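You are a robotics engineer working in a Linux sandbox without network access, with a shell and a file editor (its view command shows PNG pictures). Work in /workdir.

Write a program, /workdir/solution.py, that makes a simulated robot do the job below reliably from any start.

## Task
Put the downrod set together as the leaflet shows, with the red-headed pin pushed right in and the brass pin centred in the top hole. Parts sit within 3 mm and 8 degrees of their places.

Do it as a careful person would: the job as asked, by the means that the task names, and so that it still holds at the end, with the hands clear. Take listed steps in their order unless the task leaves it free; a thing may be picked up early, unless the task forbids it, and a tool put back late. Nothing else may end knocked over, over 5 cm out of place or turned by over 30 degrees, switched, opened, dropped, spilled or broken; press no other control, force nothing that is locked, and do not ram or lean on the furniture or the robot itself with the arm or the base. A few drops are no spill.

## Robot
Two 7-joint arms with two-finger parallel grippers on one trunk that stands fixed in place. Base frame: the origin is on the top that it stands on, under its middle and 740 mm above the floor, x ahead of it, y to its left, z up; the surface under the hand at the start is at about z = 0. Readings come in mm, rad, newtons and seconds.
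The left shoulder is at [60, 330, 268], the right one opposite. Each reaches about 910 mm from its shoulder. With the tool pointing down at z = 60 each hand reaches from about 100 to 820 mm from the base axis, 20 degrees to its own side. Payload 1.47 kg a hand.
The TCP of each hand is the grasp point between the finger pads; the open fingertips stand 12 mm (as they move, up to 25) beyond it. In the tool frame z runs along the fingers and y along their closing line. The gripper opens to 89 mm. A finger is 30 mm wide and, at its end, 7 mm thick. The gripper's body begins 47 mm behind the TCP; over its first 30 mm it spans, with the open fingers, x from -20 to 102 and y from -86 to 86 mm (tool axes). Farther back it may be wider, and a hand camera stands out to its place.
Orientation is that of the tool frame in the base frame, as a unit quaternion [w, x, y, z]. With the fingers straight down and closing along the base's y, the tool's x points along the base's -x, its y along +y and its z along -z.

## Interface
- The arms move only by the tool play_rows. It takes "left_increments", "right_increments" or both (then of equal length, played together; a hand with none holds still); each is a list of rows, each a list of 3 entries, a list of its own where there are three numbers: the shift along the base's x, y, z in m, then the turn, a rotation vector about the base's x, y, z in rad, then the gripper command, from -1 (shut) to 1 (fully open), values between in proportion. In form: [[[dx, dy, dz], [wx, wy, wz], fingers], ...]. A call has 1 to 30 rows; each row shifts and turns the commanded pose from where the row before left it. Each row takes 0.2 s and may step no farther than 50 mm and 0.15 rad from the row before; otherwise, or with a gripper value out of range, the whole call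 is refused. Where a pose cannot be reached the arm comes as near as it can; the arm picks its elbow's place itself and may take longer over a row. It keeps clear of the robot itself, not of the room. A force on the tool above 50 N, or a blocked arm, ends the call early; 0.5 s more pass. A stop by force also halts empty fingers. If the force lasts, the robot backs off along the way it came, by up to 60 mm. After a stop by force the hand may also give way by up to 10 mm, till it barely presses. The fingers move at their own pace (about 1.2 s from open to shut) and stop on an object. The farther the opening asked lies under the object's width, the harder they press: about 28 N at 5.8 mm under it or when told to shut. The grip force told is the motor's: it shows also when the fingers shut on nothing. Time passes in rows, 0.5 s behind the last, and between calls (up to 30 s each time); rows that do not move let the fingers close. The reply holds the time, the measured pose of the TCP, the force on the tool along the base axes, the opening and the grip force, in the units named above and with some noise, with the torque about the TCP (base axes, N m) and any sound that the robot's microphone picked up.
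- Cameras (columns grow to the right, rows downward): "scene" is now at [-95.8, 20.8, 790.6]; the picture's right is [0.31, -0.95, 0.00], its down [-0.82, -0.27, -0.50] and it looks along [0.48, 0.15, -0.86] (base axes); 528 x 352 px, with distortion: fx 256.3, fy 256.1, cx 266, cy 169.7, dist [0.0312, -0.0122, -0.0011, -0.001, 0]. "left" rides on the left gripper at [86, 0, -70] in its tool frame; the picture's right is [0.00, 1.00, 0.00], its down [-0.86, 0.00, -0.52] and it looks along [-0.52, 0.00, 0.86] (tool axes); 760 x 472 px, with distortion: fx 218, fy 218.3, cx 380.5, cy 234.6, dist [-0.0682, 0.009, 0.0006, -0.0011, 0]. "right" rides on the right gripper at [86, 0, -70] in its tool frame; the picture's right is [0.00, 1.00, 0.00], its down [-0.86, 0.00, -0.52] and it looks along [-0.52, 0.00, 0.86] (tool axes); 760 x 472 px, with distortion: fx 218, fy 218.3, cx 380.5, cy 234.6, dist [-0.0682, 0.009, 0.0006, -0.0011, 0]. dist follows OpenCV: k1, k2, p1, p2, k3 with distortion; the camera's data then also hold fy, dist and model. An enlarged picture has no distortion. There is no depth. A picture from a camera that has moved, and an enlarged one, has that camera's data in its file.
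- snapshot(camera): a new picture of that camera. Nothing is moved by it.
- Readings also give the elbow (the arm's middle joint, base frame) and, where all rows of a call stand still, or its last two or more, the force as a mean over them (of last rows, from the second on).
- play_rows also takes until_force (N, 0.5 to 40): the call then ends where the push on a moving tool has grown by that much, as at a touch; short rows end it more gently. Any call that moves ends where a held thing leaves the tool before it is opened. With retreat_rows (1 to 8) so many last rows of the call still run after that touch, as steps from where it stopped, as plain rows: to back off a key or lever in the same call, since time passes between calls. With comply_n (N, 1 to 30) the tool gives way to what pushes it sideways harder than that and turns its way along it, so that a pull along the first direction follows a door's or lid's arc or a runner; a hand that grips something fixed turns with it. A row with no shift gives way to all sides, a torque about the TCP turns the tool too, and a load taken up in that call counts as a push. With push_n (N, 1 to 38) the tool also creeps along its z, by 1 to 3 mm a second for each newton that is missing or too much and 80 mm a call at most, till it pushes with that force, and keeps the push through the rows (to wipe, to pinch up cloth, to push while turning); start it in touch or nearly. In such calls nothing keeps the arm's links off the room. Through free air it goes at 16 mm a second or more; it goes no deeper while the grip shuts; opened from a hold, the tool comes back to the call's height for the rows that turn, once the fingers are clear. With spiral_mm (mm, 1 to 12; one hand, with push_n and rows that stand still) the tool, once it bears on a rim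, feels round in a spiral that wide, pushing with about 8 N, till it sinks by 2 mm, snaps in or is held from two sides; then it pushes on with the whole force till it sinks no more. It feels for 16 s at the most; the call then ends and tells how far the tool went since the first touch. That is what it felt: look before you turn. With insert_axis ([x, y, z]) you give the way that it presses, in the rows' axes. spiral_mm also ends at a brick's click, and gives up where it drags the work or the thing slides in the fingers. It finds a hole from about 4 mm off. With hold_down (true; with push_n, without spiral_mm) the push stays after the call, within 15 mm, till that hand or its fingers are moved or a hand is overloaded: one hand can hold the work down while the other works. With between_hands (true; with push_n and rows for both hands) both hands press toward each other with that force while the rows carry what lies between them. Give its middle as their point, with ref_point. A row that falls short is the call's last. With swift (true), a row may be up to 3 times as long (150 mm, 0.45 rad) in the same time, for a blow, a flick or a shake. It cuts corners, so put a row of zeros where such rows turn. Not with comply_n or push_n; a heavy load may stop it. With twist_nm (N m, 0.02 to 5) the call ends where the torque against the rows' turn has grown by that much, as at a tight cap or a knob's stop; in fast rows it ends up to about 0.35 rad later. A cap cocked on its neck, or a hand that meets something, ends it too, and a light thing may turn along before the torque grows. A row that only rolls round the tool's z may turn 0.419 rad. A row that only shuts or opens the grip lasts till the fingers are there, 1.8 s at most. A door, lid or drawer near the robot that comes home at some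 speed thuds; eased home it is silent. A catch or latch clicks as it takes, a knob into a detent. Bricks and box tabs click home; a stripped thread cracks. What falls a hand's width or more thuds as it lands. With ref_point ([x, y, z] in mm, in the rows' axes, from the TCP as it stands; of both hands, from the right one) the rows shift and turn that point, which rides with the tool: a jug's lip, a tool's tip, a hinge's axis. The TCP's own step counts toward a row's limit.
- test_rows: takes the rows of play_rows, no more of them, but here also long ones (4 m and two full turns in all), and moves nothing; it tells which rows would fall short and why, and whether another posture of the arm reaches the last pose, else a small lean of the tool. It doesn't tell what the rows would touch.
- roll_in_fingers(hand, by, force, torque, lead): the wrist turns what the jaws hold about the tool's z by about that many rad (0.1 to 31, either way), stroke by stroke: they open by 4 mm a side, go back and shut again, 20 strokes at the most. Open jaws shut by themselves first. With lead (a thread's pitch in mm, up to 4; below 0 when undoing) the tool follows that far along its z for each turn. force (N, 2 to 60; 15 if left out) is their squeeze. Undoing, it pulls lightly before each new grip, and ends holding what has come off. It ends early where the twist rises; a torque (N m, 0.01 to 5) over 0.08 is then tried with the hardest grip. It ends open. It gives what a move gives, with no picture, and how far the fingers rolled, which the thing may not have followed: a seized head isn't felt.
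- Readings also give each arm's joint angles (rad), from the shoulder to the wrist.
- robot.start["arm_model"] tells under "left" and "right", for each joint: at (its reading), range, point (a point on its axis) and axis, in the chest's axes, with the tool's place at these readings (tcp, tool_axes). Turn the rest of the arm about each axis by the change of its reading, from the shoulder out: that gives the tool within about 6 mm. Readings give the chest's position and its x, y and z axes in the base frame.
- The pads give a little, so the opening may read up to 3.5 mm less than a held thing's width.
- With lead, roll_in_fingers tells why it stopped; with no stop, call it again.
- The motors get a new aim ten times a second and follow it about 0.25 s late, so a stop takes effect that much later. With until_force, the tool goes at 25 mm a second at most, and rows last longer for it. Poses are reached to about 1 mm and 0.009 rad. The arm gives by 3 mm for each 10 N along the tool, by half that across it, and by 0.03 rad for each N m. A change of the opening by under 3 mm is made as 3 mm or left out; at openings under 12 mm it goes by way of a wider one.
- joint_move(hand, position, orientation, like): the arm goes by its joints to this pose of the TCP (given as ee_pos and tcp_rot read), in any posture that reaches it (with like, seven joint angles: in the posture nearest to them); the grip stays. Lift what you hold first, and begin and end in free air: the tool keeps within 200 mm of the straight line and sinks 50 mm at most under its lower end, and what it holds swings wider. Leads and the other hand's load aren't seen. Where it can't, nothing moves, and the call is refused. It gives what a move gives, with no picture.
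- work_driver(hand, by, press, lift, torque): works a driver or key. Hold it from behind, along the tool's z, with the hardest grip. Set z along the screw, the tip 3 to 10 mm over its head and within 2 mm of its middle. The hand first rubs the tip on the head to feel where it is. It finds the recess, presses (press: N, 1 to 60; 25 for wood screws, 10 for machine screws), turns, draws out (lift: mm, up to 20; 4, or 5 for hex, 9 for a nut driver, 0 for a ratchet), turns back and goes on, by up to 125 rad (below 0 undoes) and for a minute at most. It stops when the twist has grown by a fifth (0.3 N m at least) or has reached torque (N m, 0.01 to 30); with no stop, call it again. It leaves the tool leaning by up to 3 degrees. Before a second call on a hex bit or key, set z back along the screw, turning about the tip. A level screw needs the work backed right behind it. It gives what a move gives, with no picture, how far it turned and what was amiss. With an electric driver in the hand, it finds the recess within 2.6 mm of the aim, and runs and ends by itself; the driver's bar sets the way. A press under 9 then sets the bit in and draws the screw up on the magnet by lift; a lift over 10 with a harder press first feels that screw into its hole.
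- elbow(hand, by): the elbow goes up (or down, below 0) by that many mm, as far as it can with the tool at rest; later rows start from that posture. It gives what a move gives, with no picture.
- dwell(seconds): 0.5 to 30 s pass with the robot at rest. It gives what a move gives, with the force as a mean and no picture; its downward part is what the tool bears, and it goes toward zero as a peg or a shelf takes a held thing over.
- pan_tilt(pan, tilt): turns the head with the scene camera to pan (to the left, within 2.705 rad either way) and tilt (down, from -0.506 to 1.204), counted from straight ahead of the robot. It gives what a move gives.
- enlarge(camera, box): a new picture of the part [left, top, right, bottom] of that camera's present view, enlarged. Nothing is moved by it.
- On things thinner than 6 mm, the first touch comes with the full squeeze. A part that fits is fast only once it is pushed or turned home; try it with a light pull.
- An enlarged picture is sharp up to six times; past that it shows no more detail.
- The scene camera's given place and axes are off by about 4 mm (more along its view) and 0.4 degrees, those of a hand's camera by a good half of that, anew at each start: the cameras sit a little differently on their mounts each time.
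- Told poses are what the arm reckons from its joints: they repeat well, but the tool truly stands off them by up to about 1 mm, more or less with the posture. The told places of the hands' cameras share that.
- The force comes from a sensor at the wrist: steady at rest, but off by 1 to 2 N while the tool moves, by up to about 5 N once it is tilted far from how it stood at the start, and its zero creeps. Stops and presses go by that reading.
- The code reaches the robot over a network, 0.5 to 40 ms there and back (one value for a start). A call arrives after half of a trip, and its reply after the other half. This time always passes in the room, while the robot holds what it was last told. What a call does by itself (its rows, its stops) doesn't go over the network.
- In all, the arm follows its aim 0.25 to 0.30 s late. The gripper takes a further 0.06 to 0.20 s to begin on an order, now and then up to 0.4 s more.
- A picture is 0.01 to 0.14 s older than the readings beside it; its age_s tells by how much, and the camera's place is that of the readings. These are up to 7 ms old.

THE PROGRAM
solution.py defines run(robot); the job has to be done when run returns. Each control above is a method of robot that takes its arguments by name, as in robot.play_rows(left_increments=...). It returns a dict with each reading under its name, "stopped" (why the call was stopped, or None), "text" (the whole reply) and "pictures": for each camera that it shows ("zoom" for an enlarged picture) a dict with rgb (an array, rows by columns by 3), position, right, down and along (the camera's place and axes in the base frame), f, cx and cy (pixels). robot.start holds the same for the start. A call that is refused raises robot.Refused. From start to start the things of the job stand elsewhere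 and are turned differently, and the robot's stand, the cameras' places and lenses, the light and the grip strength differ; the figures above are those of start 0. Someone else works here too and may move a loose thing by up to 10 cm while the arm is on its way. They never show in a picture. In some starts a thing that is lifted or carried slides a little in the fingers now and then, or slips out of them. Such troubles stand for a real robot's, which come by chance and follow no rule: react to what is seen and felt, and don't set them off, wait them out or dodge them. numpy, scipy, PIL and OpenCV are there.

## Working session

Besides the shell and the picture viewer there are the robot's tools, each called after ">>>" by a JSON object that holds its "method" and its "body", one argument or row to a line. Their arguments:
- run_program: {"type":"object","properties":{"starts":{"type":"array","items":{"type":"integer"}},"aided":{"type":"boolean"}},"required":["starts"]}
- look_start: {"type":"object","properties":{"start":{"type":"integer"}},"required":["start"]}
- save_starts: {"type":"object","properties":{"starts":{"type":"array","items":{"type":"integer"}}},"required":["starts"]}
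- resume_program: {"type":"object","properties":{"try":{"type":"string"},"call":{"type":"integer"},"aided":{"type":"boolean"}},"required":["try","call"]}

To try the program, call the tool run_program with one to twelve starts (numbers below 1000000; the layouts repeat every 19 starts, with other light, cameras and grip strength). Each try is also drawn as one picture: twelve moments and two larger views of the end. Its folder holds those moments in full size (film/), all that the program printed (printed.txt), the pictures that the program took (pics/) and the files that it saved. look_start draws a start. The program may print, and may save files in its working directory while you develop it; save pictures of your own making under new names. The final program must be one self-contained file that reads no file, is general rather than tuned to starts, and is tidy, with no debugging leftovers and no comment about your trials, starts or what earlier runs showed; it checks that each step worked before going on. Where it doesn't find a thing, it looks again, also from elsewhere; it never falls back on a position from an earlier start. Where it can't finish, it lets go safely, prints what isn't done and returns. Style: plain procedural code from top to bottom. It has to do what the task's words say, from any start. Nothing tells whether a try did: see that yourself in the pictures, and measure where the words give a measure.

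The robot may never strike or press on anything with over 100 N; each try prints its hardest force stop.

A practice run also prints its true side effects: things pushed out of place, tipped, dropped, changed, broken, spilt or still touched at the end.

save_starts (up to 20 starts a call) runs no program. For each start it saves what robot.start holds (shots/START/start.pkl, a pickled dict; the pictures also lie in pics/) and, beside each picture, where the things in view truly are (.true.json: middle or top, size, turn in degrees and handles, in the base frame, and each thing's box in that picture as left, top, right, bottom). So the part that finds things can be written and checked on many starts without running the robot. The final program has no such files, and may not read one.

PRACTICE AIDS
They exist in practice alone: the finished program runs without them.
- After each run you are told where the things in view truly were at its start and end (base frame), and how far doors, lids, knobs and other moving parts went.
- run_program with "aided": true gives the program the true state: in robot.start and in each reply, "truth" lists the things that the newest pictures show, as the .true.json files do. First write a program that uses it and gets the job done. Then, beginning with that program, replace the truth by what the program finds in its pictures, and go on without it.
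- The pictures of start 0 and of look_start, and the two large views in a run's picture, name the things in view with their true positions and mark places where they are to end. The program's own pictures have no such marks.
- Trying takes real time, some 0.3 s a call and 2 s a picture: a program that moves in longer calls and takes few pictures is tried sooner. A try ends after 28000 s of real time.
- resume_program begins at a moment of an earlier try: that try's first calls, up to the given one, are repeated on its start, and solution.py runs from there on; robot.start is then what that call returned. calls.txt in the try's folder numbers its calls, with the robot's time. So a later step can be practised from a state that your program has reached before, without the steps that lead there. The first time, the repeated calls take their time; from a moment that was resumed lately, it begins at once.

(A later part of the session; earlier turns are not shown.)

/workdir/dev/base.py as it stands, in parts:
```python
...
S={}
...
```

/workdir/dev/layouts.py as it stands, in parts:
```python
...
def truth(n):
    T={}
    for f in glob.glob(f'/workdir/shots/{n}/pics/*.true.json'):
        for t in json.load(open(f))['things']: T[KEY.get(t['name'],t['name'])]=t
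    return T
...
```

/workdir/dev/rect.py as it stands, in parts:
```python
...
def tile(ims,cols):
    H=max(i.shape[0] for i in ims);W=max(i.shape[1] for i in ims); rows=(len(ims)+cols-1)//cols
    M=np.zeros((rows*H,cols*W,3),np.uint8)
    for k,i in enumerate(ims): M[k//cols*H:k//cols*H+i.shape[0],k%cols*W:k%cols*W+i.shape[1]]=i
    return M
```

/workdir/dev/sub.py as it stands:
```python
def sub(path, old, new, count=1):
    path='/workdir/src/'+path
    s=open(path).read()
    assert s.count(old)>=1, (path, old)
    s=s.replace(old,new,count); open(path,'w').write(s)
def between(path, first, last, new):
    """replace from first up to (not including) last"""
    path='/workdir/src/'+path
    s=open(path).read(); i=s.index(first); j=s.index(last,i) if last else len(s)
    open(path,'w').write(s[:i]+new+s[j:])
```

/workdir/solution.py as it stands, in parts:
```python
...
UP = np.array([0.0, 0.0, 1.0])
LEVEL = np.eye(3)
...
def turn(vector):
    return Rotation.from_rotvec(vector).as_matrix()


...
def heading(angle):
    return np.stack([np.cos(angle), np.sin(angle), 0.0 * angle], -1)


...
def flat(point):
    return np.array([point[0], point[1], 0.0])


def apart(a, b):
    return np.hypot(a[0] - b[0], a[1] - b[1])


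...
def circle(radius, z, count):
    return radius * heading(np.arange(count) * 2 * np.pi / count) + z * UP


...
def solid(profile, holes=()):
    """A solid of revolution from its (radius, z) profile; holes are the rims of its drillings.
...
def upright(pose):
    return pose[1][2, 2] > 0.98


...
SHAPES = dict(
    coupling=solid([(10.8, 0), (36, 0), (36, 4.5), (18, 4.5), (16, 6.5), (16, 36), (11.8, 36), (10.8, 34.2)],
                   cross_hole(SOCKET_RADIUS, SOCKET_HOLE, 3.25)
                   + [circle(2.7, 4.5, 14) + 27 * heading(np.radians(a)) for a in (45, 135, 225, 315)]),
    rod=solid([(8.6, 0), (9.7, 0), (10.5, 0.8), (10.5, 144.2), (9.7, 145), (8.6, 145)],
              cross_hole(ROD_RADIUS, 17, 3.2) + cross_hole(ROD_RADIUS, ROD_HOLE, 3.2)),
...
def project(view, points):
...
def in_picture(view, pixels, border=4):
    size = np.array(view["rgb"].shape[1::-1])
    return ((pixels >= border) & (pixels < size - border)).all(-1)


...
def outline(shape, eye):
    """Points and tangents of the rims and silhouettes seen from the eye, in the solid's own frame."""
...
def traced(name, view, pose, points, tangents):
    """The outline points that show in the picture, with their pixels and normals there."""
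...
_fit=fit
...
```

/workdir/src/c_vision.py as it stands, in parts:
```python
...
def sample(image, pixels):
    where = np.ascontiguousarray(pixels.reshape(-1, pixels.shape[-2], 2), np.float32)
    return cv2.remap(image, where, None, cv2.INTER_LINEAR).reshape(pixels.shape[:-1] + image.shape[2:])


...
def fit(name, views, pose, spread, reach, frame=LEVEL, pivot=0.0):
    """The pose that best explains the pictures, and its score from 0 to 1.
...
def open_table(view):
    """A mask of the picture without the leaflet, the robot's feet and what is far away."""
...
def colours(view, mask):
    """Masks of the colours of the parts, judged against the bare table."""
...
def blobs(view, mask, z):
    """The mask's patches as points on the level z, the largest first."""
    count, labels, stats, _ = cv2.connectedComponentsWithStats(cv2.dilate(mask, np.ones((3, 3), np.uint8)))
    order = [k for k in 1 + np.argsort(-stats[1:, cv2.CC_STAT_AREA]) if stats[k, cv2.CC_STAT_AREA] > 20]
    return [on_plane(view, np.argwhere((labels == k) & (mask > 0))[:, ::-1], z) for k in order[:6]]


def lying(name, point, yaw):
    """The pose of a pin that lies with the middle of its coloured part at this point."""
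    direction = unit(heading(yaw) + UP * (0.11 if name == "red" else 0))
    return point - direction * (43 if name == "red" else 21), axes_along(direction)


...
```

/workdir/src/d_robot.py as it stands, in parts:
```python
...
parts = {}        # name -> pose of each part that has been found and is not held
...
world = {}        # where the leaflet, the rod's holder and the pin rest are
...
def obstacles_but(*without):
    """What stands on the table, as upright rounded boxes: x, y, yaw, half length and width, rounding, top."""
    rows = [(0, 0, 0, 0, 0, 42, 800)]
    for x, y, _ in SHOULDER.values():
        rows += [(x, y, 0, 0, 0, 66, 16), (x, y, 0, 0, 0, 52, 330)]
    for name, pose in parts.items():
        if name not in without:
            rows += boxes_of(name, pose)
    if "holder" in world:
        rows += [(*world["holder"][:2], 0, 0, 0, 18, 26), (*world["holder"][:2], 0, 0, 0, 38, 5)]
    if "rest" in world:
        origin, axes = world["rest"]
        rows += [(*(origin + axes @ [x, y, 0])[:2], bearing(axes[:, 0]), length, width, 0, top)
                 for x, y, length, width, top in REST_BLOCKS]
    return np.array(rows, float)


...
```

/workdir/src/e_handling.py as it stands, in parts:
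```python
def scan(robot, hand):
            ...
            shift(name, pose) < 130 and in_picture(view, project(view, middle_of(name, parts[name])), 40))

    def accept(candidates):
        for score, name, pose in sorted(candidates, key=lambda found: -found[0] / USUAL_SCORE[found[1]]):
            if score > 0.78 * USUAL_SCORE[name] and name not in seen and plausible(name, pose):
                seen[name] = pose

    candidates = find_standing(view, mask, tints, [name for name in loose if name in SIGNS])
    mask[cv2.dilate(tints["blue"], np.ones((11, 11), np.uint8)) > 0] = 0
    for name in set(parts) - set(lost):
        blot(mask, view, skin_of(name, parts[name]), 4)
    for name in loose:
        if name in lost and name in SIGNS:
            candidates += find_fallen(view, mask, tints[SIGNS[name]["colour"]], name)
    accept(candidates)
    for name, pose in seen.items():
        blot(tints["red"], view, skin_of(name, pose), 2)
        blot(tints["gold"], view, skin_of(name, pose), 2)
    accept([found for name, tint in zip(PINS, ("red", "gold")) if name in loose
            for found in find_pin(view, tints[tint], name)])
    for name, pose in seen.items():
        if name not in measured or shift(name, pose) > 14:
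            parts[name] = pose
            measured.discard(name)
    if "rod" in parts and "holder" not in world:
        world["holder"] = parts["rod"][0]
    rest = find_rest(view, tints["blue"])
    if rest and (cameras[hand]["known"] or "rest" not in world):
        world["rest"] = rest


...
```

```bash
cd /workdir && python3 - <<'EOF'
import sys,pickle,glob,cv2,numpy as np
sys.path[:0]=['/workdir','/workdir/dev']
import solution as S
from rect import tile
from layouts import truth
prof=[(11.5,0),(38,0),(38,5),(18,5),(18,26),(11.5,26)]
S.SHAPES['holder']=S.solid(prof)
found=[]
for s in (1,8,9,11,12,13,14,15,16,17,18):
    T=truth(s)
    if 'rod' not in T: continue
    p=S.flat(T['rod']['centre'])
    for e in pickle.load(open(f'runs/023_start{s}/log.pkl','rb')):
        v={k:x for k,x in e['view'].items() if isinstance(k,str)}; v['rgb']=np.zeros((472,760,3))
        px=S.project(v,p+S.circle(38,0,8))
        if S.in_picture(v,px).all(): found.append((np.ptp(px,axis=0).max(),s,e,v,p))
found.sort(key=lambda f:-f[0]); ims=[]
for size,s,e,v,p in found[:8]:
    v['rgb']=cv2.imdecode(e['jpg'],1); v['log']=e
    pose,sc=S._fit('holder',[v],(p,S.LEVEL),[3,3,0,0,0,0],5); print(s,e['i'],round(size),round(sc,2),pose[0]-p)
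    c=S.project(v,pose[0]+10*S.UP); k=360/(1.5*size); M=np.array([[k,0,180-k*c[0]],[0,k,180-k*c[1]]])
    im=(255*(cv2.warpAffine(v['rgb'][...,::-1],M,(360,360),flags=cv2.INTER_CUBIC)/255.)**0.7).astype(np.uint8)
    for u in S.traced('holder',v,pose,*S.outline(S.SHAPES['holder'],v['eye']-pose[0]))[1]: cv2.circle(im,tuple((M@[*u,1]).round().astype(int)),1,(0,255,0),-1)
    ims.append(im)
cv2.imwrite('pics/m1.png',tile(ims,4))
EOF
```

```text
13 60 164 0.37 [-0.87  0.52  0.  ]
17 39 160 0.33 [-1.77 -1.62  0.  ]
17 64 154 0.27 [-6.37 -5.81  0.  ]
16 75 151 0.07 [0. 0. 0.]
16 74 150 0.1 [0.58 0.3  0.  ]
16 73 149 0.09 [0. 0. 0.]
1 71 143 0.44 [0.29 0.57 0.  ]
9 4 132 0.28 [ 1.99 -3.82  0.  ]
```

View /workdir/pics/m1.png

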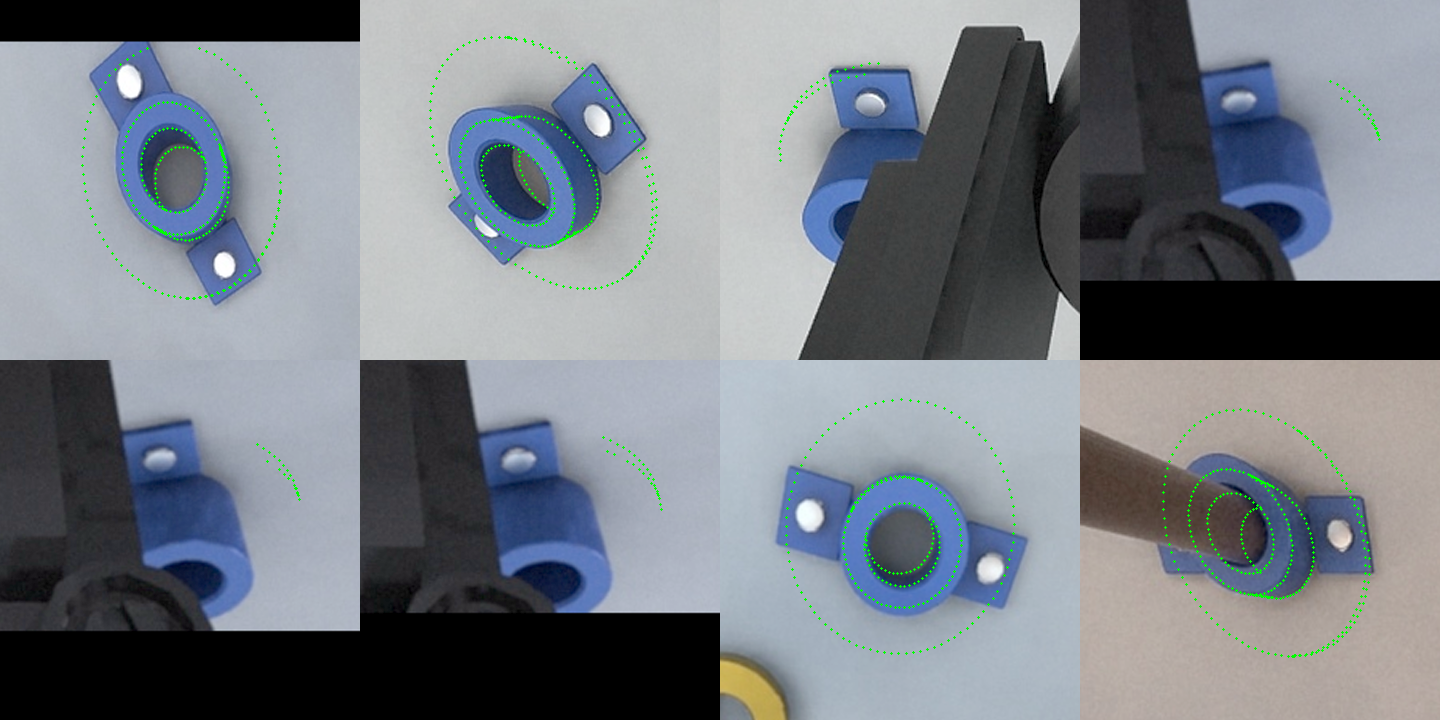

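```bash
cd /workdir && PYTHONPATH=dev python3 - <<'EOF'
from sub import *
sub('c_vision.py','''def lying(''','''def find_rod(view, tints):
    """Candidates (score, name, pose) for the rod from its blue holder, for pictures in which its top is unclear."""
    candidates = []
    for patch in blobs(view, tints["blue"], 15):
        pose, score = fit("rod", [view], (flat(patch.mean(0)), LEVEL), [5, 5, 0, 0, 0, 0], 12)
        pixels = project(view, pose[0] + np.arange(45, 120, 10)[:, None] * UP)
        dark = (in_picture(view, pixels) * sample(tints["dark"], pixels)).mean()
        candidates.append((0.8 * np.sqrt(score) * min(dark / 0.8, 1), "rod", pose))
    return candidates


def lying(''')
sub('e_handling.py','''    mask[cv2.dilate(tints["blue"]''','''    if "holder" not in world:
        candidates += find_rod(view, tints)
    mask[cv2.dilate(tints["blue"]''')
sub('e_handling.py','''    if "rod" in parts and "holder" not in world:
        world["holder"] = parts["rod"][0]
''','''    if "rod" in seen and upright(seen["rod"]) and apart(seen["rod"][0], world.get("holder", seen["rod"][0])) < 25:
        world["holder"] = seen["rod"][0]
''')
sub('d_robot.py','''(*world["holder"][:2], 0, 0, 0, 18, 26), (*world["holder"][:2], 0, 0, 0, 38, 5)''','''(*world["holder"][:2], 0, 0, 0, 20, 30), (*world["holder"][:2], 0, 0, 0, 42, 5)''')
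EOF
dev/build.sh; cat > dev/t_rod2.py <<'EOF'
import sys,pickle,cv2,glob,numpy as np
sys.path[:0]=['/workdir','/workdir/dev']
import solution as S
from layouts import truth
np.set_printoptions(precision=2,suppress=True)
for d in sorted(glob.glob('runs/02[23]_start*')):
    s=int(d.split('start')[1]); T=truth(s)
    if 'rod' not in T: continue
    a=np.radians(T['leaflet']['yaw'])+np.pi/2; S.world['leaflet']=(S.flat(T['leaflet']['centre'])-70*S.heading(a),S.turn(S.UP*a))
    L=pickle.load(open(d+'/log.pkl','rb')); p=S.flat(T['rod']['centre']); out=[]
    for e in L[:18]:
        if not e['tag'].startswith('scan'): continue
        v={k:x for k,x in e['view'].items() if isinstance(k,str)}; v['rgb']=cv2.imdecode(e['jpg'],1); v['log']=e
        t=S.colours(v,S.open_table(v))
        out+=[f"#{e['i']}:{sc:.2f}/{S.apart(q[0],p):.0f}" for sc,n,q in S.find_rod(v,t) if sc>0.45]
    print(s,' '.join(out))
EOF
python3 dev/t_rod2.py
```

```text
2044 solution.py
0 #1:0.67/2 #16:0.65/0
1 #1:0.70/2 #15:0.66/1
10 #0:0.69/2 #1:0.45/17 #15:0.65/2
2 #1:0.69/1 #16:0.67/1
3 #1:0.69/1
5 #1:0.64/3 #1:0.49/9 #16:0.66/1
6 #0:0.67/3 #1:0.68/4 #2:0.65/5 #3:0.67/3
7 #0:0.69/2 #15:0.67/1
8 #1:0.70/3 #16:0.68/1
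9 #0:0.70/3 #1:0.66/4 #1:0.66/4 #4:0.67/5
1 #1:0.69/2 #14:0.66/2
11 #1:0.63/7 #2:0.63/5 #9:0.67/4 #16:0.62/6 #17:0.67/10
12 #1:0.69/1 #15:0.67/1
13 #0:0.68/2 #1:0.66/1
14 #1:0.70/5 #1:0.57/20 #15:0.66/1
15 #1:0.67/1 #6:0.63/1 #6:0.49/3 #8:0.56/23 #10:0.65/13
16 #1:0.68/6 #10:0.66/1
17 #1:0.65/1 #15:0.67/0
18 #0:0.69/5 #1:0.68/3 #1:0.68/3 #1:0.48/5 #15:0.68/1
8 #1:0.70/3 #15:0.68/0
9 #0:0.70/4 #1:0.63/4 #1:0.63/4 #4:0.67/5
```

>>> {"method": "run_program", "body": {
  "starts": [19,20,21,22,23,24,25,27,28,30,32,37]
}}

```text
start 19: the program ran to its end; ended at 842 s after 603 calls; force stops 0; side effects: none; picture: runs/025_start19/film.png
truly, at the start (base frame, mm): motor coupling middle [408.0, 221.0, 18.0], turned -171.0 degrees; short downrod middle [370.0, 405.0, 73.0], turned -60.0 degrees; red-headed pin middle [428.0, 70.0, 5.0], turned -121.0 degrees; coupling cover middle [204.0, 430.0, 23.0], turned 135.0 degrees; trim ring middle [300.0, 315.0, 6.0], turned 62.0 degrees; ceiling cup middle [410.0, -83.0, 23.0], turned -43.0 degrees; hanger ball middle [190.0, 142.0, 15.0], turned -90.0 degrees; brass pin middle [302.0, 55.0, 6.0], turned -131.0 degrees; downrod leaflet middle [613.0, 196.0, 133.0], turned -93.0 degrees
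truly, at the end (base frame, mm): motor coupling middle [227.0, -129.0, 18.0], turned 122.0 degrees; short downrod middle [227.0, -129.0, 78.0], turned -59.0 degrees; red-headed pin middle [224.0, -124.0, 22.0], turned 121.0 degrees; coupling cover middle [227.0, -129.0, 29.0], turned 105.0 degrees; trim ring middle [226.0, -129.0, 58.0], turned 8.0 degrees; ceiling cup middle [227.0, -128.0, 86.0], turned -22.0 degrees; hanger ball middle [227.0, -129.0, 81.0], turned -91.0 degrees; brass pin middle [226.0, -128.0, 133.0], turned -59.0 degrees
coupling: the coupling slipped out of the fingers
coupling: the coupling slipped out of the fingers
cover: the cover slipped out of the fingers
brass pin: could not get to the brass pin
brass pin: there is no room to take the brass pin
brass pin: there is no room to take the brass pin
brass pin: could not get to the brass pin
The downrod set is together.

start 20: the program ran to its end; ended at 676 s after 412 calls; force stops 0; side effects: none; picture: runs/025_start20/film.png
truly, at the start (base frame, mm): motor coupling middle [355.0, 108.0, 18.0], turned -136.0 degrees; short downrod middle [320.0, 505.0, 73.0], turned -60.0 degrees; red-headed pin middle [175.0, 247.0, 5.0], turned -154.0 degrees; coupling cover middle [381.0, 234.0, 23.0], turned 45.0 degrees; trim ring middle [244.0, 553.0, 6.0], turned 120.0 degrees; ceiling cup middle [204.0, 15.0, 23.0], turned 81.0 degrees; hanger ball middle [280.0, 339.0, 15.0], turned -45.0 degrees; brass pin middle [301.0, 245.0, 3.0], turned 98.0 degrees; downrod leaflet middle [571.0, 237.0, 133.0], turned -91.0 degrees
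truly, at the end (base frame, mm): motor coupling middle [231.0, -158.0, 18.0], turned 105.0 degrees; short downrod middle [231.0, -159.0, 78.0], turned 103.0 degrees; red-headed pin middle [233.0, -164.0, 22.0], turned -76.0 degrees; coupling cover middle [232.0, -159.0, 29.0], turned 6.0 degrees; trim ring middle [231.0, -159.0, 58.0], turned -174.0 degrees; ceiling cup middle [232.0, -158.0, 86.0], turned 96.0 degrees; hanger ball middle [232.0, -159.0, 81.0], turned -105.0 degrees; brass pin middle [231.0, -159.0, 133.0], turned 103.0 degrees; downrod leaflet middle [571.0, 237.0, 133.0], turned -91.0 degrees
coupling: the coupling slipped out of the fingers
cover: the cover slipped out of the fingers
trim ring: the trim ring slipped out of the fingers
The downrod set is together.

start 21: the program ran to its end; ended at 569 s after 366 calls; force stops 0; side effects: none; picture: runs/025_start21/film.png
truly, at the start (base frame, mm): motor coupling middle [119.0, 84.0, 18.0], turned 83.0 degrees; short downrod middle [370.0, 455.0, 73.0], turned -60.0 degrees; red-headed pin middle [322.0, 177.0, 5.0], turned 22.0 degrees; coupling cover middle [418.0, 196.0, 23.0], turned -84.0 degrees; trim ring middle [359.0, 363.0, 6.0], turned -142.0 degrees; ceiling cup middle [356.0, -32.0, 23.0], turned 43.0 degrees; hanger ball middle [246.0, 332.0, 15.0], turned -148.0 degrees; brass pin middle [262.0, 257.0, 3.0], turned 166.0 degrees; downrod leaflet middle [616.0, 171.0, 133.0], turned -88.0 degrees
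truly, at the end (base frame, mm): motor coupling middle [190.0, -127.0, 18.0], turned 107.0 degrees; short downrod middle [190.0, -127.0, 78.0], turned -73.0 degrees; red-headed pin middle [188.0, -121.0, 22.0], turned 108.0 degrees; coupling cover middle [190.0, -126.0, 29.0], turned -134.0 degrees; trim ring middle [190.0, -126.0, 58.0], turned 109.0 degrees; ceiling cup middle [190.0, -126.0, 86.0], turned 58.0 degrees; hanger ball middle [190.0, -126.0, 81.0], turned 136.0 degrees; brass pin middle [190.0, -126.0, 133.0], turned -72.0 degrees
The downrod set is together.

start 22: the program ran to its end; ended at 577 s after 368 calls; force stops 0; side effects: none; picture: runs/025_start22/film.png
truly, at the start (base frame, mm): motor coupling middle [227.0, 196.0, 18.0], turned 53.0 degrees; short downrod middle [370.0, 455.0, 73.0], turned -60.0 degrees; red-headed pin middle [106.0, 114.0, 5.0], turned -87.0 degrees; coupling cover middle [291.0, 329.0, 23.0], turned -115.0 degrees; trim ring middle [503.0, 412.0, 6.0], turned 3.0 degrees; ceiling cup middle [409.0, -92.0, 23.0], turned -4.0 degrees; hanger ball middle [418.0, 214.0, 15.0], turned -95.0 degrees; brass pin middle [440.0, 23.0, 3.0], turned 57.0 degrees; downrod leaflet middle [622.0, 146.0, 133.0], turned -91.0 degrees
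truly, at the end (base frame, mm): motor coupling middle [222.0, -71.0, 18.0], turned 106.0 degrees; short downrod middle [222.0, -72.0, 78.0], turned -74.0 degrees; red-headed pin middle [220.0, -66.0, 22.0], turned 106.0 degrees; coupling cover middle [222.0, -71.0, 29.0], turned -173.0 degrees; trim ring middle [222.0, -71.0, 58.0], turned -147.0 degrees; ceiling cup middle [221.0, -72.0, 86.0], turned 39.0 degrees; hanger ball middle [222.0, -72.0, 81.0], turned -139.0 degrees; brass pin middle [221.0, -72.0, 133.0], turned 105.0 degrees
red-headed pin: the right hand cannot bring the red-headed pin to its hole
The downrod set is together.

start 23: the program ran to its end; ended at 647 s after 413 calls; force stops 0; side effects: none; picture: runs/025_start23/film.png
truly, at the start (base frame, mm): motor coupling middle [257.0, 101.0, 18.0], turned -157.0 degrees; short downrod middle [320.0, 405.0, 73.0], turned -60.0 degrees; red-headed pin middle [247.0, -65.0, 5.0], turned -6.0 degrees; coupling cover middle [315.0, 220.0, 23.0], turned 87.0 degrees; trim ring middle [139.0, 194.0, 6.0], turned -4.0 degrees; ceiling cup middle [288.0, -121.0, 23.0], turned 177.0 degrees; hanger ball middle [354.0, 22.0, 15.0], turned -84.0 degrees; brass pin middle [306.0, -12.0, 3.0], turned 54.0 degrees; downrod leaflet middle [553.0, 253.0, 133.0], turned -83.0 degrees
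truly, at the end (base frame, mm): motor coupling middle [222.0, 132.0, 18.0], turned -120.0 degrees; short downrod middle [222.0, 131.0, 78.0], turned -119.0 degrees; red-headed pin middle [219.0, 127.0, 22.0], turned -119.0 degrees; coupling cover middle [222.0, 131.0, 29.0], turned -3.0 degrees; trim ring middle [222.0, 132.0, 58.0], turned 55.0 degrees; ceiling cup middle [222.0, 132.0, 86.0], turned -155.0 degrees; hanger ball middle [222.0, 131.0, 81.0], turned -70.0 degrees; brass pin middle [222.0, 131.0, 133.0], turned 61.0 degrees; downrod leaflet middle [553.0, 253.0, 133.0], turned -83.0 degrees
red-headed pin: the left hand cannot bring the red-headed pin to its hole
The downrod set is together.

start 24: the program ran to its end; ended at 653 s after 408 calls; force stops 0; side effects: none; picture: runs/025_start24/film.png
truly, at the start (base frame, mm): motor coupling middle [230.0, 341.0, 18.0], turned 80.0 degrees; short downrod middle [370.0, 355.0, 73.0], turned -60.0 degrees; red-headed pin middle [233.0, -134.0, 5.0], turned -26.0 degrees; coupling cover middle [136.0, 130.0, 23.0], turned 108.0 degrees; trim ring middle [173.0, 16.0, 6.0], turned 174.0 degrees; ceiling cup middle [343.0, -154.0, 23.0], turned -1.0 degrees; hanger ball middle [351.0, 176.0, 15.0], turned 52.0 degrees; brass pin middle [271.0, -46.0, 6.0], turned -100.0 degrees; downrod leaflet middle [597.0, 38.0, 133.0], turned -84.0 degrees
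truly, at the end (base frame, mm): motor coupling middle [260.0, 89.0, 18.0], turned 16.0 degrees; short downrod middle [260.0, 89.0, 78.0], turned -163.0 degrees; red-headed pin middle [265.0, 90.0, 22.0], turned 16.0 degrees; coupling cover middle [260.0, 89.0, 29.0], turned 94.0 degrees; trim ring middle [260.0, 89.0, 58.0], turned 165.0 degrees; ceiling cup middle [260.0, 89.0, 86.0], turned 47.0 degrees; hanger ball middle [260.0, 89.0, 81.0], turned 51.0 degrees; brass pin middle [261.0, 89.0, 133.0], turned -163.0 degrees
trim ring: the trim ring slipped out of the fingers
brass pin: the brass pin slipped out of the fingers
The downrod set is together.

start 25: the program ran to its end; ended at 617 s after 394 calls; force stops 0; side effects: none; picture: runs/025_start25/film.png
truly, at the start (base frame, mm): motor coupling middle [439.0, -144.0, 18.0], turned 145.0 degrees; short downrod middle [223.0, 18.0, 73.0], turned -15.0 degrees; red-headed pin middle [322.0, -409.0, 5.0], turned 17.0 degrees; coupling cover middle [184.0, -272.0, 23.0], turned -127.0 degrees; trim ring middle [320.0, -35.0, 6.0], turned -58.0 degrees; ceiling cup middle [525.0, -385.0, 23.0], turned 124.0 degrees; hanger ball middle [557.0, -522.0, 15.0], turned 147.0 degrees; brass pin middle [310.0, -244.0, 3.0], turned 155.0 degrees; downrod leaflet middle [491.0, 63.0, 133.0], turned -46.0 degrees
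truly, at the end (base frame, mm): motor coupling middle [232.0, -117.0, 18.0], turned 120.0 degrees; short downrod middle [233.0, -118.0, 78.0], turned -59.0 degrees; red-headed pin middle [235.0, -122.0, 22.0], turned -61.0 degrees; coupling cover middle [232.0, -117.0, 29.0], turned -80.0 degrees; trim ring middle [232.0, -117.0, 58.0], turned -50.0 degrees; ceiling cup middle [232.0, -117.0, 86.0], turned 109.0 degrees; hanger ball middle [232.0, -117.0, 81.0], turned -76.0 degrees; brass pin middle [232.0, -118.0, 133.0], turned -58.0 degrees; downrod leaflet middle [491.0, 63.0, 133.0], turned -46.0 degrees
cover: the left arm fell short of its pose
The downrod set is together.

start 27: the program ran to its end; ended at 618 s after 393 calls; force stops 0; side effects: none; picture: runs/025_start27/film.png
truly, at the start (base frame, mm): motor coupling middle [310.0, 264.0, 18.0], turned -53.0 degrees; short downrod middle [320.0, 505.0, 73.0], turned -60.0 degrees; red-headed pin middle [207.0, -13.0, 5.0], turned 39.0 degrees; coupling cover middle [125.0, 441.0, 23.0], turned 2.0 degrees; trim ring middle [149.0, 225.0, 6.0], turned -144.0 degrees; ceiling cup middle [366.0, 85.0, 23.0], turned -73.0 degrees; hanger ball middle [426.0, 275.0, 15.0], turned 72.0 degrees; downrod leaflet middle [592.0, 300.0, 133.0], turned -93.0 degrees
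truly, at the end (base frame, mm): motor coupling middle [229.0, -141.0, 18.0], turned -61.0 degrees; short downrod middle [229.0, -141.0, 78.0], turned 120.0 degrees; red-headed pin middle [227.0, -137.0, 22.0], turned 120.0 degrees; coupling cover middle [230.0, -142.0, 29.0], turned 123.0 degrees; trim ring middle [230.0, -142.0, 58.0], turned 79.0 degrees; ceiling cup middle [230.0, -141.0, 86.0], turned -87.0 degrees; hanger ball middle [230.0, -142.0, 81.0], turned 73.0 degrees; brass pin middle [230.0, -141.0, 133.0], turned -60.0 degrees; downrod leaflet middle [592.0, 300.0, 133.0], turned -93.0 degrees
brass pin: the right hand cannot bring the brass pin to its hole
The downrod set is together.

start 28: the program ran to its end; ended at 615 s after 382 calls; force stops 0; side effects: none; picture: runs/025_start28/film.png
truly, at the start (base frame, mm): motor coupling middle [112.0, -138.0, 18.0], turned 145.0 degrees; short downrod middle [370.0, 255.0, 73.0], turned -60.0 degrees; red-headed pin middle [262.0, -124.0, 16.0], turned -90.0 degrees; coupling cover middle [494.0, 356.0, 23.0], turned 30.0 degrees; trim ring middle [218.0, 241.0, 6.0], turned 129.0 degrees; ceiling cup middle [184.0, 63.0, 23.0], turned 36.0 degrees; hanger ball middle [447.0, 3.0, 15.0], turned -70.0 degrees; brass pin middle [305.0, 57.0, 3.0], turned -42.0 degrees; downrod leaflet middle [617.0, 3.0, 133.0], turned -90.0 degrees
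truly, at the end (base frame, mm): short downrod middle [151.0, -108.0, 78.0], turned -90.0 degrees; red-headed pin middle [151.0, -113.0, 22.0], turned -89.0 degrees; coupling cover middle [151.0, -107.0, 29.0], turned -59.0 degrees; trim ring middle [151.0, -107.0, 58.0], turned 72.0 degrees; ceiling cup middle [150.0, -107.0, 86.0], turned -9.0 degrees; hanger ball middle [151.0, -107.0, 81.0], turned 34.0 degrees; brass pin middle [151.0, -107.0, 133.0], turned -91.0 degrees
ceiling cup: the left arm fell short of its pose
The downrod set is together.

start 30: the program ran to its end; ended at 572 s after 369 calls; force stops 0; side effects: none; picture: runs/025_start30/film.png
truly, at the start (base frame, mm): motor coupling middle [137.0, -241.0, 18.0], turned 30.0 degrees; short downrod middle [152.0, 88.0, 73.0], turned -15.0 degrees; red-headed pin middle [211.0, -294.0, 5.0], turned -128.0 degrees; coupling cover middle [195.0, -91.0, 23.0], turned -93.0 degrees; trim ring middle [288.0, 4.0, 6.0], turned -46.0 degrees; ceiling cup middle [517.0, -367.0, 23.0], turned 84.0 degrees; hanger ball middle [466.0, -169.0, 15.0], turned -73.0 degrees; brass pin middle [395.0, -121.0, 3.0], turned 17.0 degrees; downrod leaflet middle [526.0, 68.0, 133.0], turned -44.0 degrees
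truly, at the end (base frame, mm): short downrod middle [268.0, -200.0, 78.0], turned -105.0 degrees; coupling cover middle [268.0, -199.0, 29.0], turned -34.0 degrees; trim ring middle [268.0, -199.0, 58.0], turned 17.0 degrees; ceiling cup middle [269.0, -199.0, 86.0], turned 25.0 degrees; hanger ball middle [268.0, -199.0, 81.0], turned 32.0 degrees; brass pin middle [268.0, -198.0, 133.0], turned 75.0 degrees; downrod leaflet middle [526.0, 68.0, 133.0], turned -44.0 degrees
The downrod set is together.

start 32: the program ran to its end; ended at 403 s after 671 calls; force stops 0; side effects: none; picture: runs/025_start32/film.png
truly, at the start (base frame, mm): motor coupling middle [353.0, -120.0, 18.0], turned -72.0 degrees; short downrod middle [370.0, 155.0, 73.0], turned -60.0 degrees; red-headed pin middle [188.0, -163.0, 5.0], turned 27.0 degrees; coupling cover middle [283.0, 61.0, 23.0], turned -179.0 degrees; trim ring middle [138.0, 82.0, 6.0], turned 71.0 degrees; ceiling cup middle [222.0, -397.0, 23.0], turned -82.0 degrees; hanger ball middle [233.0, -89.0, 15.0], turned 157.0 degrees; brass pin middle [429.0, -201.0, 3.0], turned 5.0 degrees; downrod leaflet middle [598.0, -75.0, 133.0], turned -84.0 degrees
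truly, at the end (base frame, mm): motor coupling middle [371.0, -74.0, 18.0], turned -91.0 degrees; short downrod middle [371.0, -74.0, 78.0], turned -91.0 degrees; coupling cover middle [371.0, -74.0, 29.0], turned 162.0 degrees; trim ring middle [371.0, -74.0, 58.0], turned 84.0 degrees; ceiling cup middle [223.0, -398.0, 23.0], turned -82.0 degrees; hanger ball middle [233.0, -89.0, 15.0], turned 157.0 degrees; brass pin middle [429.0, -201.0, 3.0], turned 5.0 degrees
ceiling cup: the ceiling cup cannot be brought over the rod
ceiling cup: the ceiling cup cannot be brought over the rod
ceiling cup: there is no place to put the ceiling cup
ceiling cup: the ceiling cup cannot be brought over the rod
ceiling cup: the ceiling cup cannot be brought over the rod
ceiling cup: there is no place to put the ceiling cup
ceiling cup: the ceiling cup cannot be brought over the rod
ceiling cup: the ceiling cup cannot be brought over the rod
ceiling cup: there is no place to put the ceiling cup
there is no place to put the ceiling cup
the left arm fell short of its pose
Not done: ceiling cup, hanger ball, brass pin

start 37: the program ran to its end; ended at 540 s after 340 calls; force stops 0; side effects: none; picture: runs/025_start37/film.png
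truly, at the start (base frame, mm): motor coupling middle [323.0, -20.0, 18.0], turned 124.0 degrees; short downrod middle [370.0, 255.0, 73.0], turned -60.0 degrees; red-headed pin middle [158.0, -212.0, 5.0], turned 130.0 degrees; coupling cover middle [145.0, 72.0, 23.0], turned 5.0 degrees; trim ring middle [416.0, 322.0, 6.0], turned -20.0 degrees; ceiling cup middle [370.0, -281.0, 23.0], turned 81.0 degrees; hanger ball middle [252.0, 73.0, 15.0], turned 74.0 degrees; brass pin middle [332.0, -117.0, 6.0], turned -94.0 degrees; downrod leaflet middle [608.0, 120.0, 133.0], turned -98.0 degrees
truly, at the end (base frame, mm): motor coupling middle [379.0, 118.0, 18.0], turned -120.0 degrees; short downrod middle [378.0, 117.0, 78.0], turned -120.0 degrees; red-headed pin middle [376.0, 113.0, 22.0], turned -121.0 degrees; coupling cover middle [379.0, 117.0, 29.0], turned 44.0 degrees; trim ring middle [378.0, 117.0, 58.0], turned -74.0 degrees; ceiling cup middle [379.0, 117.0, 86.0], turned 170.0 degrees; hanger ball middle [378.0, 117.0, 81.0], turned 75.0 degrees; brass pin middle [378.0, 117.0, 133.0], turned -121.0 degrees
The downrod set is together.
```

```bash
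cd /workdir && grep -n "== STEP cup" runs/025_start32/log.txt | head -1; awk '/== STEP cup/{f=1} f' runs/025_start32/log.txt | cut -c1-190 | head -42; echo; for s in 22 23 27; do echo "--- $s"; grep -B9 "cannot bring" runs/025_start$s/log.txt | cut -c1-190; done; for s in 25 28; do echo "--- $s"; grep -B5 -A3 "fell short" runs/025_start$s/log.txt | cut -c1-190; done
```

```text
200: 337.6 == STEP cup
 337.6 == STEP cup
 337.6   no way left [ 144.67 -322.72  206.3 ] yaw -135 strain 7 room -20.0 from room 23.3
 342.9 l approach<pick 16 [ 247.5 -294.8  206.8] yaw -15 lean 0 F [0.5, 0.1, -0.4] w 23.9 q [ 1.3  0.7 -0.1  1.1  0.   1.3  1. ]  
 342.9   scan # 55 {'cup': [222.0, -397.0], 'ball': [233.0, -88.0], 'brass': [429.0, -200.0]} (array([ 290.73, -225.15]), 0)
 342.9   fit cup measure<pick # [56] 0.77 at [ 222.12 -396.74    0.  ] d [-0.08 -0.01  0.  ] rot [0. 0. 0.] yaw 0.0
 345.9 l approach<pick 4 [ 234.6 -351.6  107. ] yaw -15 lean 0 F [0.2, 0.0, -0.3] w 23.9 q [ 1.3  1.  -0.   0.8  0.   1.3  1.1]  
 345.9   fit cup measure<pick # [57] 0.74 at [ 221.81 -396.59    0.  ] d [-0.32  0.16  0.  ] rot [0. 0. 0.] yaw 0.0
 345.9   take cup {'cost': 0.0, 'room': 30.0, 'direct': 1.0}
 347.4 l move<take 1 [ 234.6 -351.4  106.8] yaw -15 lean 0 F [0.1, -0.2, -0.4] w 23.9 q [ 1.3  1.  -0.   0.8  0.   1.3  1. ]  
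 350.3 l feel<take 10 [ 234.1 -351.9   61.8] yaw -15 lean 0 F [0.1, -0.1, -0.3] w 23.9 q [ 1.3  1.1  0.   0.9 -0.   1.2  1.1]  
 352.3 l grip<take 2 [ 234.  -352.    61.9] yaw -15 lean 0 F [-0.4, 0.0, 0.4] w 5.6 q [ 1.3  1.1  0.   0.9 -0.   1.2  1.1]  
 353.8 l move<back_off 3 [ 233.6 -351.6  107.2] yaw -15 lean 0 F [0.3, -0.1, -0.9] w 5.6 q [ 1.3  1.   0.   0.8 -0.   1.3  1.1]  
 353.8   unreachable (row 3: the arm is stretched/22) left [394.43 -33.61 147.3 ] yaw -30 lean 0
 353.8   unreachable (row 3: the arm is stretched/21) left [371.35 -27.28 147.3 ] yaw 0 lean 0
 353.8   unreachable (row 4: the arm is stretched/27) left [411.24 -50.64 147.3 ] yaw -60 lean 0
 353.8   unreachable (row 3: the arm is stretched/19) left [348.2  -33.32 147.3 ] yaw 30 lean 0
 353.8   unreachable (row 4: the arm is stretched/27) left [417.29 -73.79 147.3 ] yaw -90 lean 0
 353.8   unreachable (row 3: the arm is stretched/19) left [331.17 -50.14 147.3 ] yaw 60 lean 0
 353.8   unreachable (row 4: the arm is stretched/26) left [410.95 -96.87 147.3 ] yaw -120 lean 0
 353.8   unreachable (row 4: the arm is stretched/29) left [ 393.92 -113.68  147.3 ] yaw -150 lean 0
 353.8   unreachable (row 3: the arm is stretched/30) left [ 370.77 -119.73  147.3 ] yaw -180 lean 0
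 353.8 !! SETBACK the ceiling cup cannot be brought over the rod
 353.8   unreachable (row 3: the arm is stretched/14) left [ 233.84 -351.75  280.  ] yaw -15 lean 0
 353.8 == STEP cup
 353.8   unreachable (row 3: the arm is stretched/22) left [394.43 -33.61 147.3 ] yaw -30 lean 0
 353.8   unreachable (row 3: the arm is stretched/21) left [371.35 -27.28 147.3 ] yaw 0 lean 0
 353.8   unreachable (row 4: the arm is stretched/27) left [411.24 -50.64 147.3 ] yaw -60 lean 0
 353.8   unreachable (row 3: the arm is stretched/19) left [348.2  -33.32 147.3 ] yaw 30 lean 0
 353.8   unreachable (row 4: the arm is stretched/27) left [417.29 -73.79 147.3 ] yaw -90 lean 0
 353.8   unreachable (row 3: the arm is stretched/19) left [331.17 -50.14 147.3 ] yaw 60 lean 0
 353.8   unreachable (row 4: the arm is stretched/26) left [410.95 -96.87 147.3 ] yaw -120 lean 0
 353.8   unreachable (row 4: the arm is stretched/29) left [ 393.92 -113.68  147.3 ] yaw -150 lean 0
 353.8   unreachable (row 3: the arm is stretched/30) left [ 370.77 -119.73  147.3 ] yaw -180 lean 0
 353.8 !! SETBACK the ceiling cup cannot be brought over the rod
 353.8   unreachable (row 3: the arm is stretched/14) left [ 233.84 -351.75  280.  ] yaw -15 lean 0
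 353.8   fit cup put_down<recover # [58] 0.69 at [ 222.56 -395.25   44.33] d [ 0.62 -0.99  0.49] rot [ 0.47 -0.45 -0.  ] yaw 0.1
 353.8   unreachable (row 3: the arm is stretched/28) left [261.45 102.69  62.98] yaw -45 lean 1
 353.8   unreachable (row 3: the arm is stretched/27) left [273.58  82.58  62.98] yaw -75 lean 1
 353.8   unreachable (row 3: the arm is stretched/28) left [240.89 114.04  62.98] yaw -15 lean 1
 353.8   unreachable (row 4: the arm is stretched/25) left [274.04  59.11  62.98] yaw -105 lean 1
 353.8   unreachable (row 3: the arm is stretched/27) left [231.45 132.69  62.98] yaw -45 lean 1
 353.8   unreachable (row 3: the arm is stretched/25) left [217.42 113.58  62.98] yaw 15 lean 1

--- 22
 203.6   fit red measure<pick # [23] 0.59 at [105.82 139.45   2.68] d [0.03 0.28 0.  ] rot [0.   0.   0.31] yaw -88.5
 203.6   fit red measure<pick # [23, 24] 0.56 at [105.86 139.44   3.27] d [-0.59  0.04  0.07] rot [-0.02  0.53  0.  ] yaw -88.5
 203.6   take red {'cost': 0.0, 'room': 30.0, 'direct': 1.0}
 205.2 r move<take 1 [107.6  85.2  72.5] yaw 92 lean 0 F [-0.1, -0.2, 0.3] w 25.2 q [ 0.9  0.1  0.5  2.4 -0.1  0.6 -0.1]  
 207.9 r feel<take 9 [107.4  85.   27.9] yaw 92 lean 1 F [0.3, -0.3, 0.2] w 25.2 q [ 1.   0.2  0.4  2.4 -0.2  0.5  0. ]  
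 209.9 r grip<take 2 [107.4  85.1  27.9] yaw 92 lean 1 F [0.4, -0.3, 0.5] w 12.7 q [ 1.   0.2  0.4  2.4 -0.2  0.5  0. ]  
 211.5 r move<back_off 3 [107.   85.5  72.9] yaw 92 lean 1 F [0.0, -0.6, 0.2] w 12.7 q [ 1.   0.1  0.5  2.4 -0.1  0.6 -0.1]  
 211.5   unreachable (row 6: the arm would meet the other arm/30) right [ 241.38 -103.22   36.73] yaw 104 lean 35
 211.5   unreachable (row 5: the arm would meet the other arm/30) right [221.52 -32.85  36.73] yaw -72 lean 35
 211.5 !! SETBACK the right hand cannot bring the red-headed pin to its hole
--- 23
 232.5 l approach<pick 4 [111.7 -99.3  73.1] yaw 0 lean 0 F [0.6, 0.1, 0.0] w 24.8 q [ 1.1  0.2  0.4  2.4 -0.1  0.6  1.5]  
 233.4   fit red measure<pick # [28] 0.62 at [165.2  -98.43   2.68] d [ 0.23 -0.32  0.  ] rot [ 0.    0.   -0.69] yaw 179.7
 233.4   fit red measure<pick # [28, 29] 0.61 at [165.31 -98.31   2.87] d [-0.2  -0.12 -0.09] rot [0.01 0.4  0.  ] yaw 179.7
 233.4   take red {'cost': 0.0, 'room': 30.0, 'direct': 1.0}
 234.9 l move<take 1 [111.5 -98.4  72.7] yaw -0 lean 0 F [0.5, 0.0, -0.4] w 24.8 q [ 1.1  0.1  0.4  2.4 -0.1  0.6  1.5]  
 237.9 l feel<take 10 [111.5 -98.4  27.9] yaw -0 lean 0 F [0.4, 0.3, -0.1] w 24.8 q [ 1.1  0.3  0.3  2.4 -0.2  0.5  1.6]  
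 239.9 l grip<take 2 [111.5 -98.4  27.9] yaw -0 lean 0 F [0.4, 0.2, -0.4] w 12.9 q [ 1.1  0.3  0.3  2.4 -0.2  0.5  1.6]  
 241.4 l move<back_off 3 [111.6 -99.1  72.6] yaw -0 lean 0 F [0.5, 0.0, -0.5] w 12.9 q [ 1.1  0.2  0.4  2.4 -0.1  0.6  1.5]  
 241.4   unreachable (row 20: the arm would meet the robot's body/23) left [194.3  103.67  37.01] yaw 62 lean 35
 241.4 !! SETBACK the left hand cannot bring the red-headed pin to its hole
--- 27
 505.6 r feel<take 5 [ 99.7 122.7  25.9] yaw 90 lean 2 F [-1.1, -0.6, 0.6] w 17.3 q [ 1.   0.4  0.5  2.3 -0.3  0.6  0.2] stopped in row 4 (right hand): the force on the tool changed by as mu
 507.6 r grip<take 2 [ 99.7 122.7  25.8] yaw 90 lean 2 F [-1.3, -0.2, 0.1] w 6.1 q [ 1.   0.4  0.5  2.3 -0.3  0.6  0.2]  
 509.3 r move<back_off 4 [ 99.6 122.8  71. ] yaw 90 lean 2 F [-1.2, -0.3, 0.1] w 6.1 q [ 0.9  0.3  0.6  2.3 -0.2  0.7  0.1]  
 509.3   unreachable (row 3: the arm would meet the other arm/29) right [ 244.67 -165.37  154.85] yaw 120 lean 0
 509.3   unreachable (row 3: the arm would meet the other arm/30) right [ 215.94 -116.55  154.85] yaw -60 lean 0
 509.3   unreachable (row 3: the arm would meet the other arm/26) right [ 250.13 -162.15  153.89] yaw 120 lean 17
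 509.3   unreachable (row 3: the arm would meet the other arm/30) right [ 221.4  -113.34  153.89] yaw -60 lean 17
 509.3   unreachable (row 3: the arm would meet the other arm/30) right [ 210.48 -119.76  153.89] yaw -60 lean 17
 509.3   unreachable (row 3: the arm would meet the other arm/29) right [ 239.2  -168.58  153.89] yaw 120 lean 17
 509.3 !! SETBACK the right hand cannot bring the brass pin to its hole
--- 25
 360.7 l approach<pick 4 [ 185.1 -272.1  106.7] yaw -90 lean 0 F [0.1, 0.3, -0.7] w 52.1 q [ 1.1  0.6  0.4  1.5 -0.3  1.  -0. ]  
 361.6   fit cover measure<pick # [52] 0.56 at [ 184.24 -272.26    0.  ] d [-0.02  0.19  0.  ] rot [0. 0. 0.] yaw 0.0
 361.6   take cover {'cost': 0.3, 'room': 15.6, 'direct': 1.0}
 363.1 l move<take 1 [ 185.2 -272.2  106.9] yaw -90 lean 0 F [0.1, 0.6, -0.9] w 52.1 q [ 1.1  0.6  0.4  1.5 -0.3  1.  -0. ]  
 363.8 l feel<take 10 [ 185.2 -272.5  105.8] yaw -90 lean 0 F [-0.2, -0.1, -0.8] w 52.1 q [ 1.1  0.6  0.4  1.5 -0.3  1.  -0. ]  
 363.8 !! SETBACK the left arm fell short of its pose
 365.2 l grip<retreat 2 [ 185.2 -272.5  105.9] yaw -90 lean 0 F [-0.2, -0.1, -0.6] w 52.1 q [ 1.1  0.6  0.4  1.5 -0.3  1.  -0. ]  
 366.4 l move<back_off 1 [ 185.2 -272.5  105.9] yaw -90 lean 0 F [-0.2, 0.2, -0.4] w 52.1 q [ 1.1  0.6  0.4  1.5 -0.3  1.  -0. ]  
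 370.6 l recover<run 16 [ 185.2 -272.4  280.1] yaw -90 lean 0 F [-0.2, -0.4, -0.1] w 52.1 q [ 1.1  0.5  0.4  1.2 -0.2  1.4 -0.1]  
--- 28
 447.6 l move<back_off 4 [111.6 -84.4 198.4] yaw -120 lean 1 F [-0.3, -0.3, -0.4] w 18.0 q [ 1.3 -0.2  0.1  2.3  0.   1.  -0.7]  
 447.6   unreachable (row 2: the arm would meet the other arm/10) left [ 150.71 -108.17  198.  ] yaw -91 lean 0
 447.6   unreachable (row 1: the arm would meet the other arm/2) left [ 150.71 -108.17  198.  ] yaw -116 lean 0
 447.6   unreachable (row 2: the arm would meet the other arm/14) left [ 150.71 -108.17  198.  ] yaw -65 lean 0
 452.3 l park<measure_set 43 [ 27.  116.7 239.7] yaw -40 lean 1 F [-0.3, -0.3, -0.3] w 20.9 q [ 1.3 -1.   0.4  2.7  0.3  1.4  0.7]  
 452.3 !! SETBACK the left arm fell short of its pose
 453.8 l recover<run 2 [ 26.6 116.7 280.4] yaw -40 lean 1 F [-0.2, -0.1, -0.3] w 20.9 q [ 1.2 -1.   0.3  2.6  0.3  1.5  0.7]  
 453.8   scan # 63 {} (array([ 291.27, -123.34]), 0)
 453.8 == STEP cup
```

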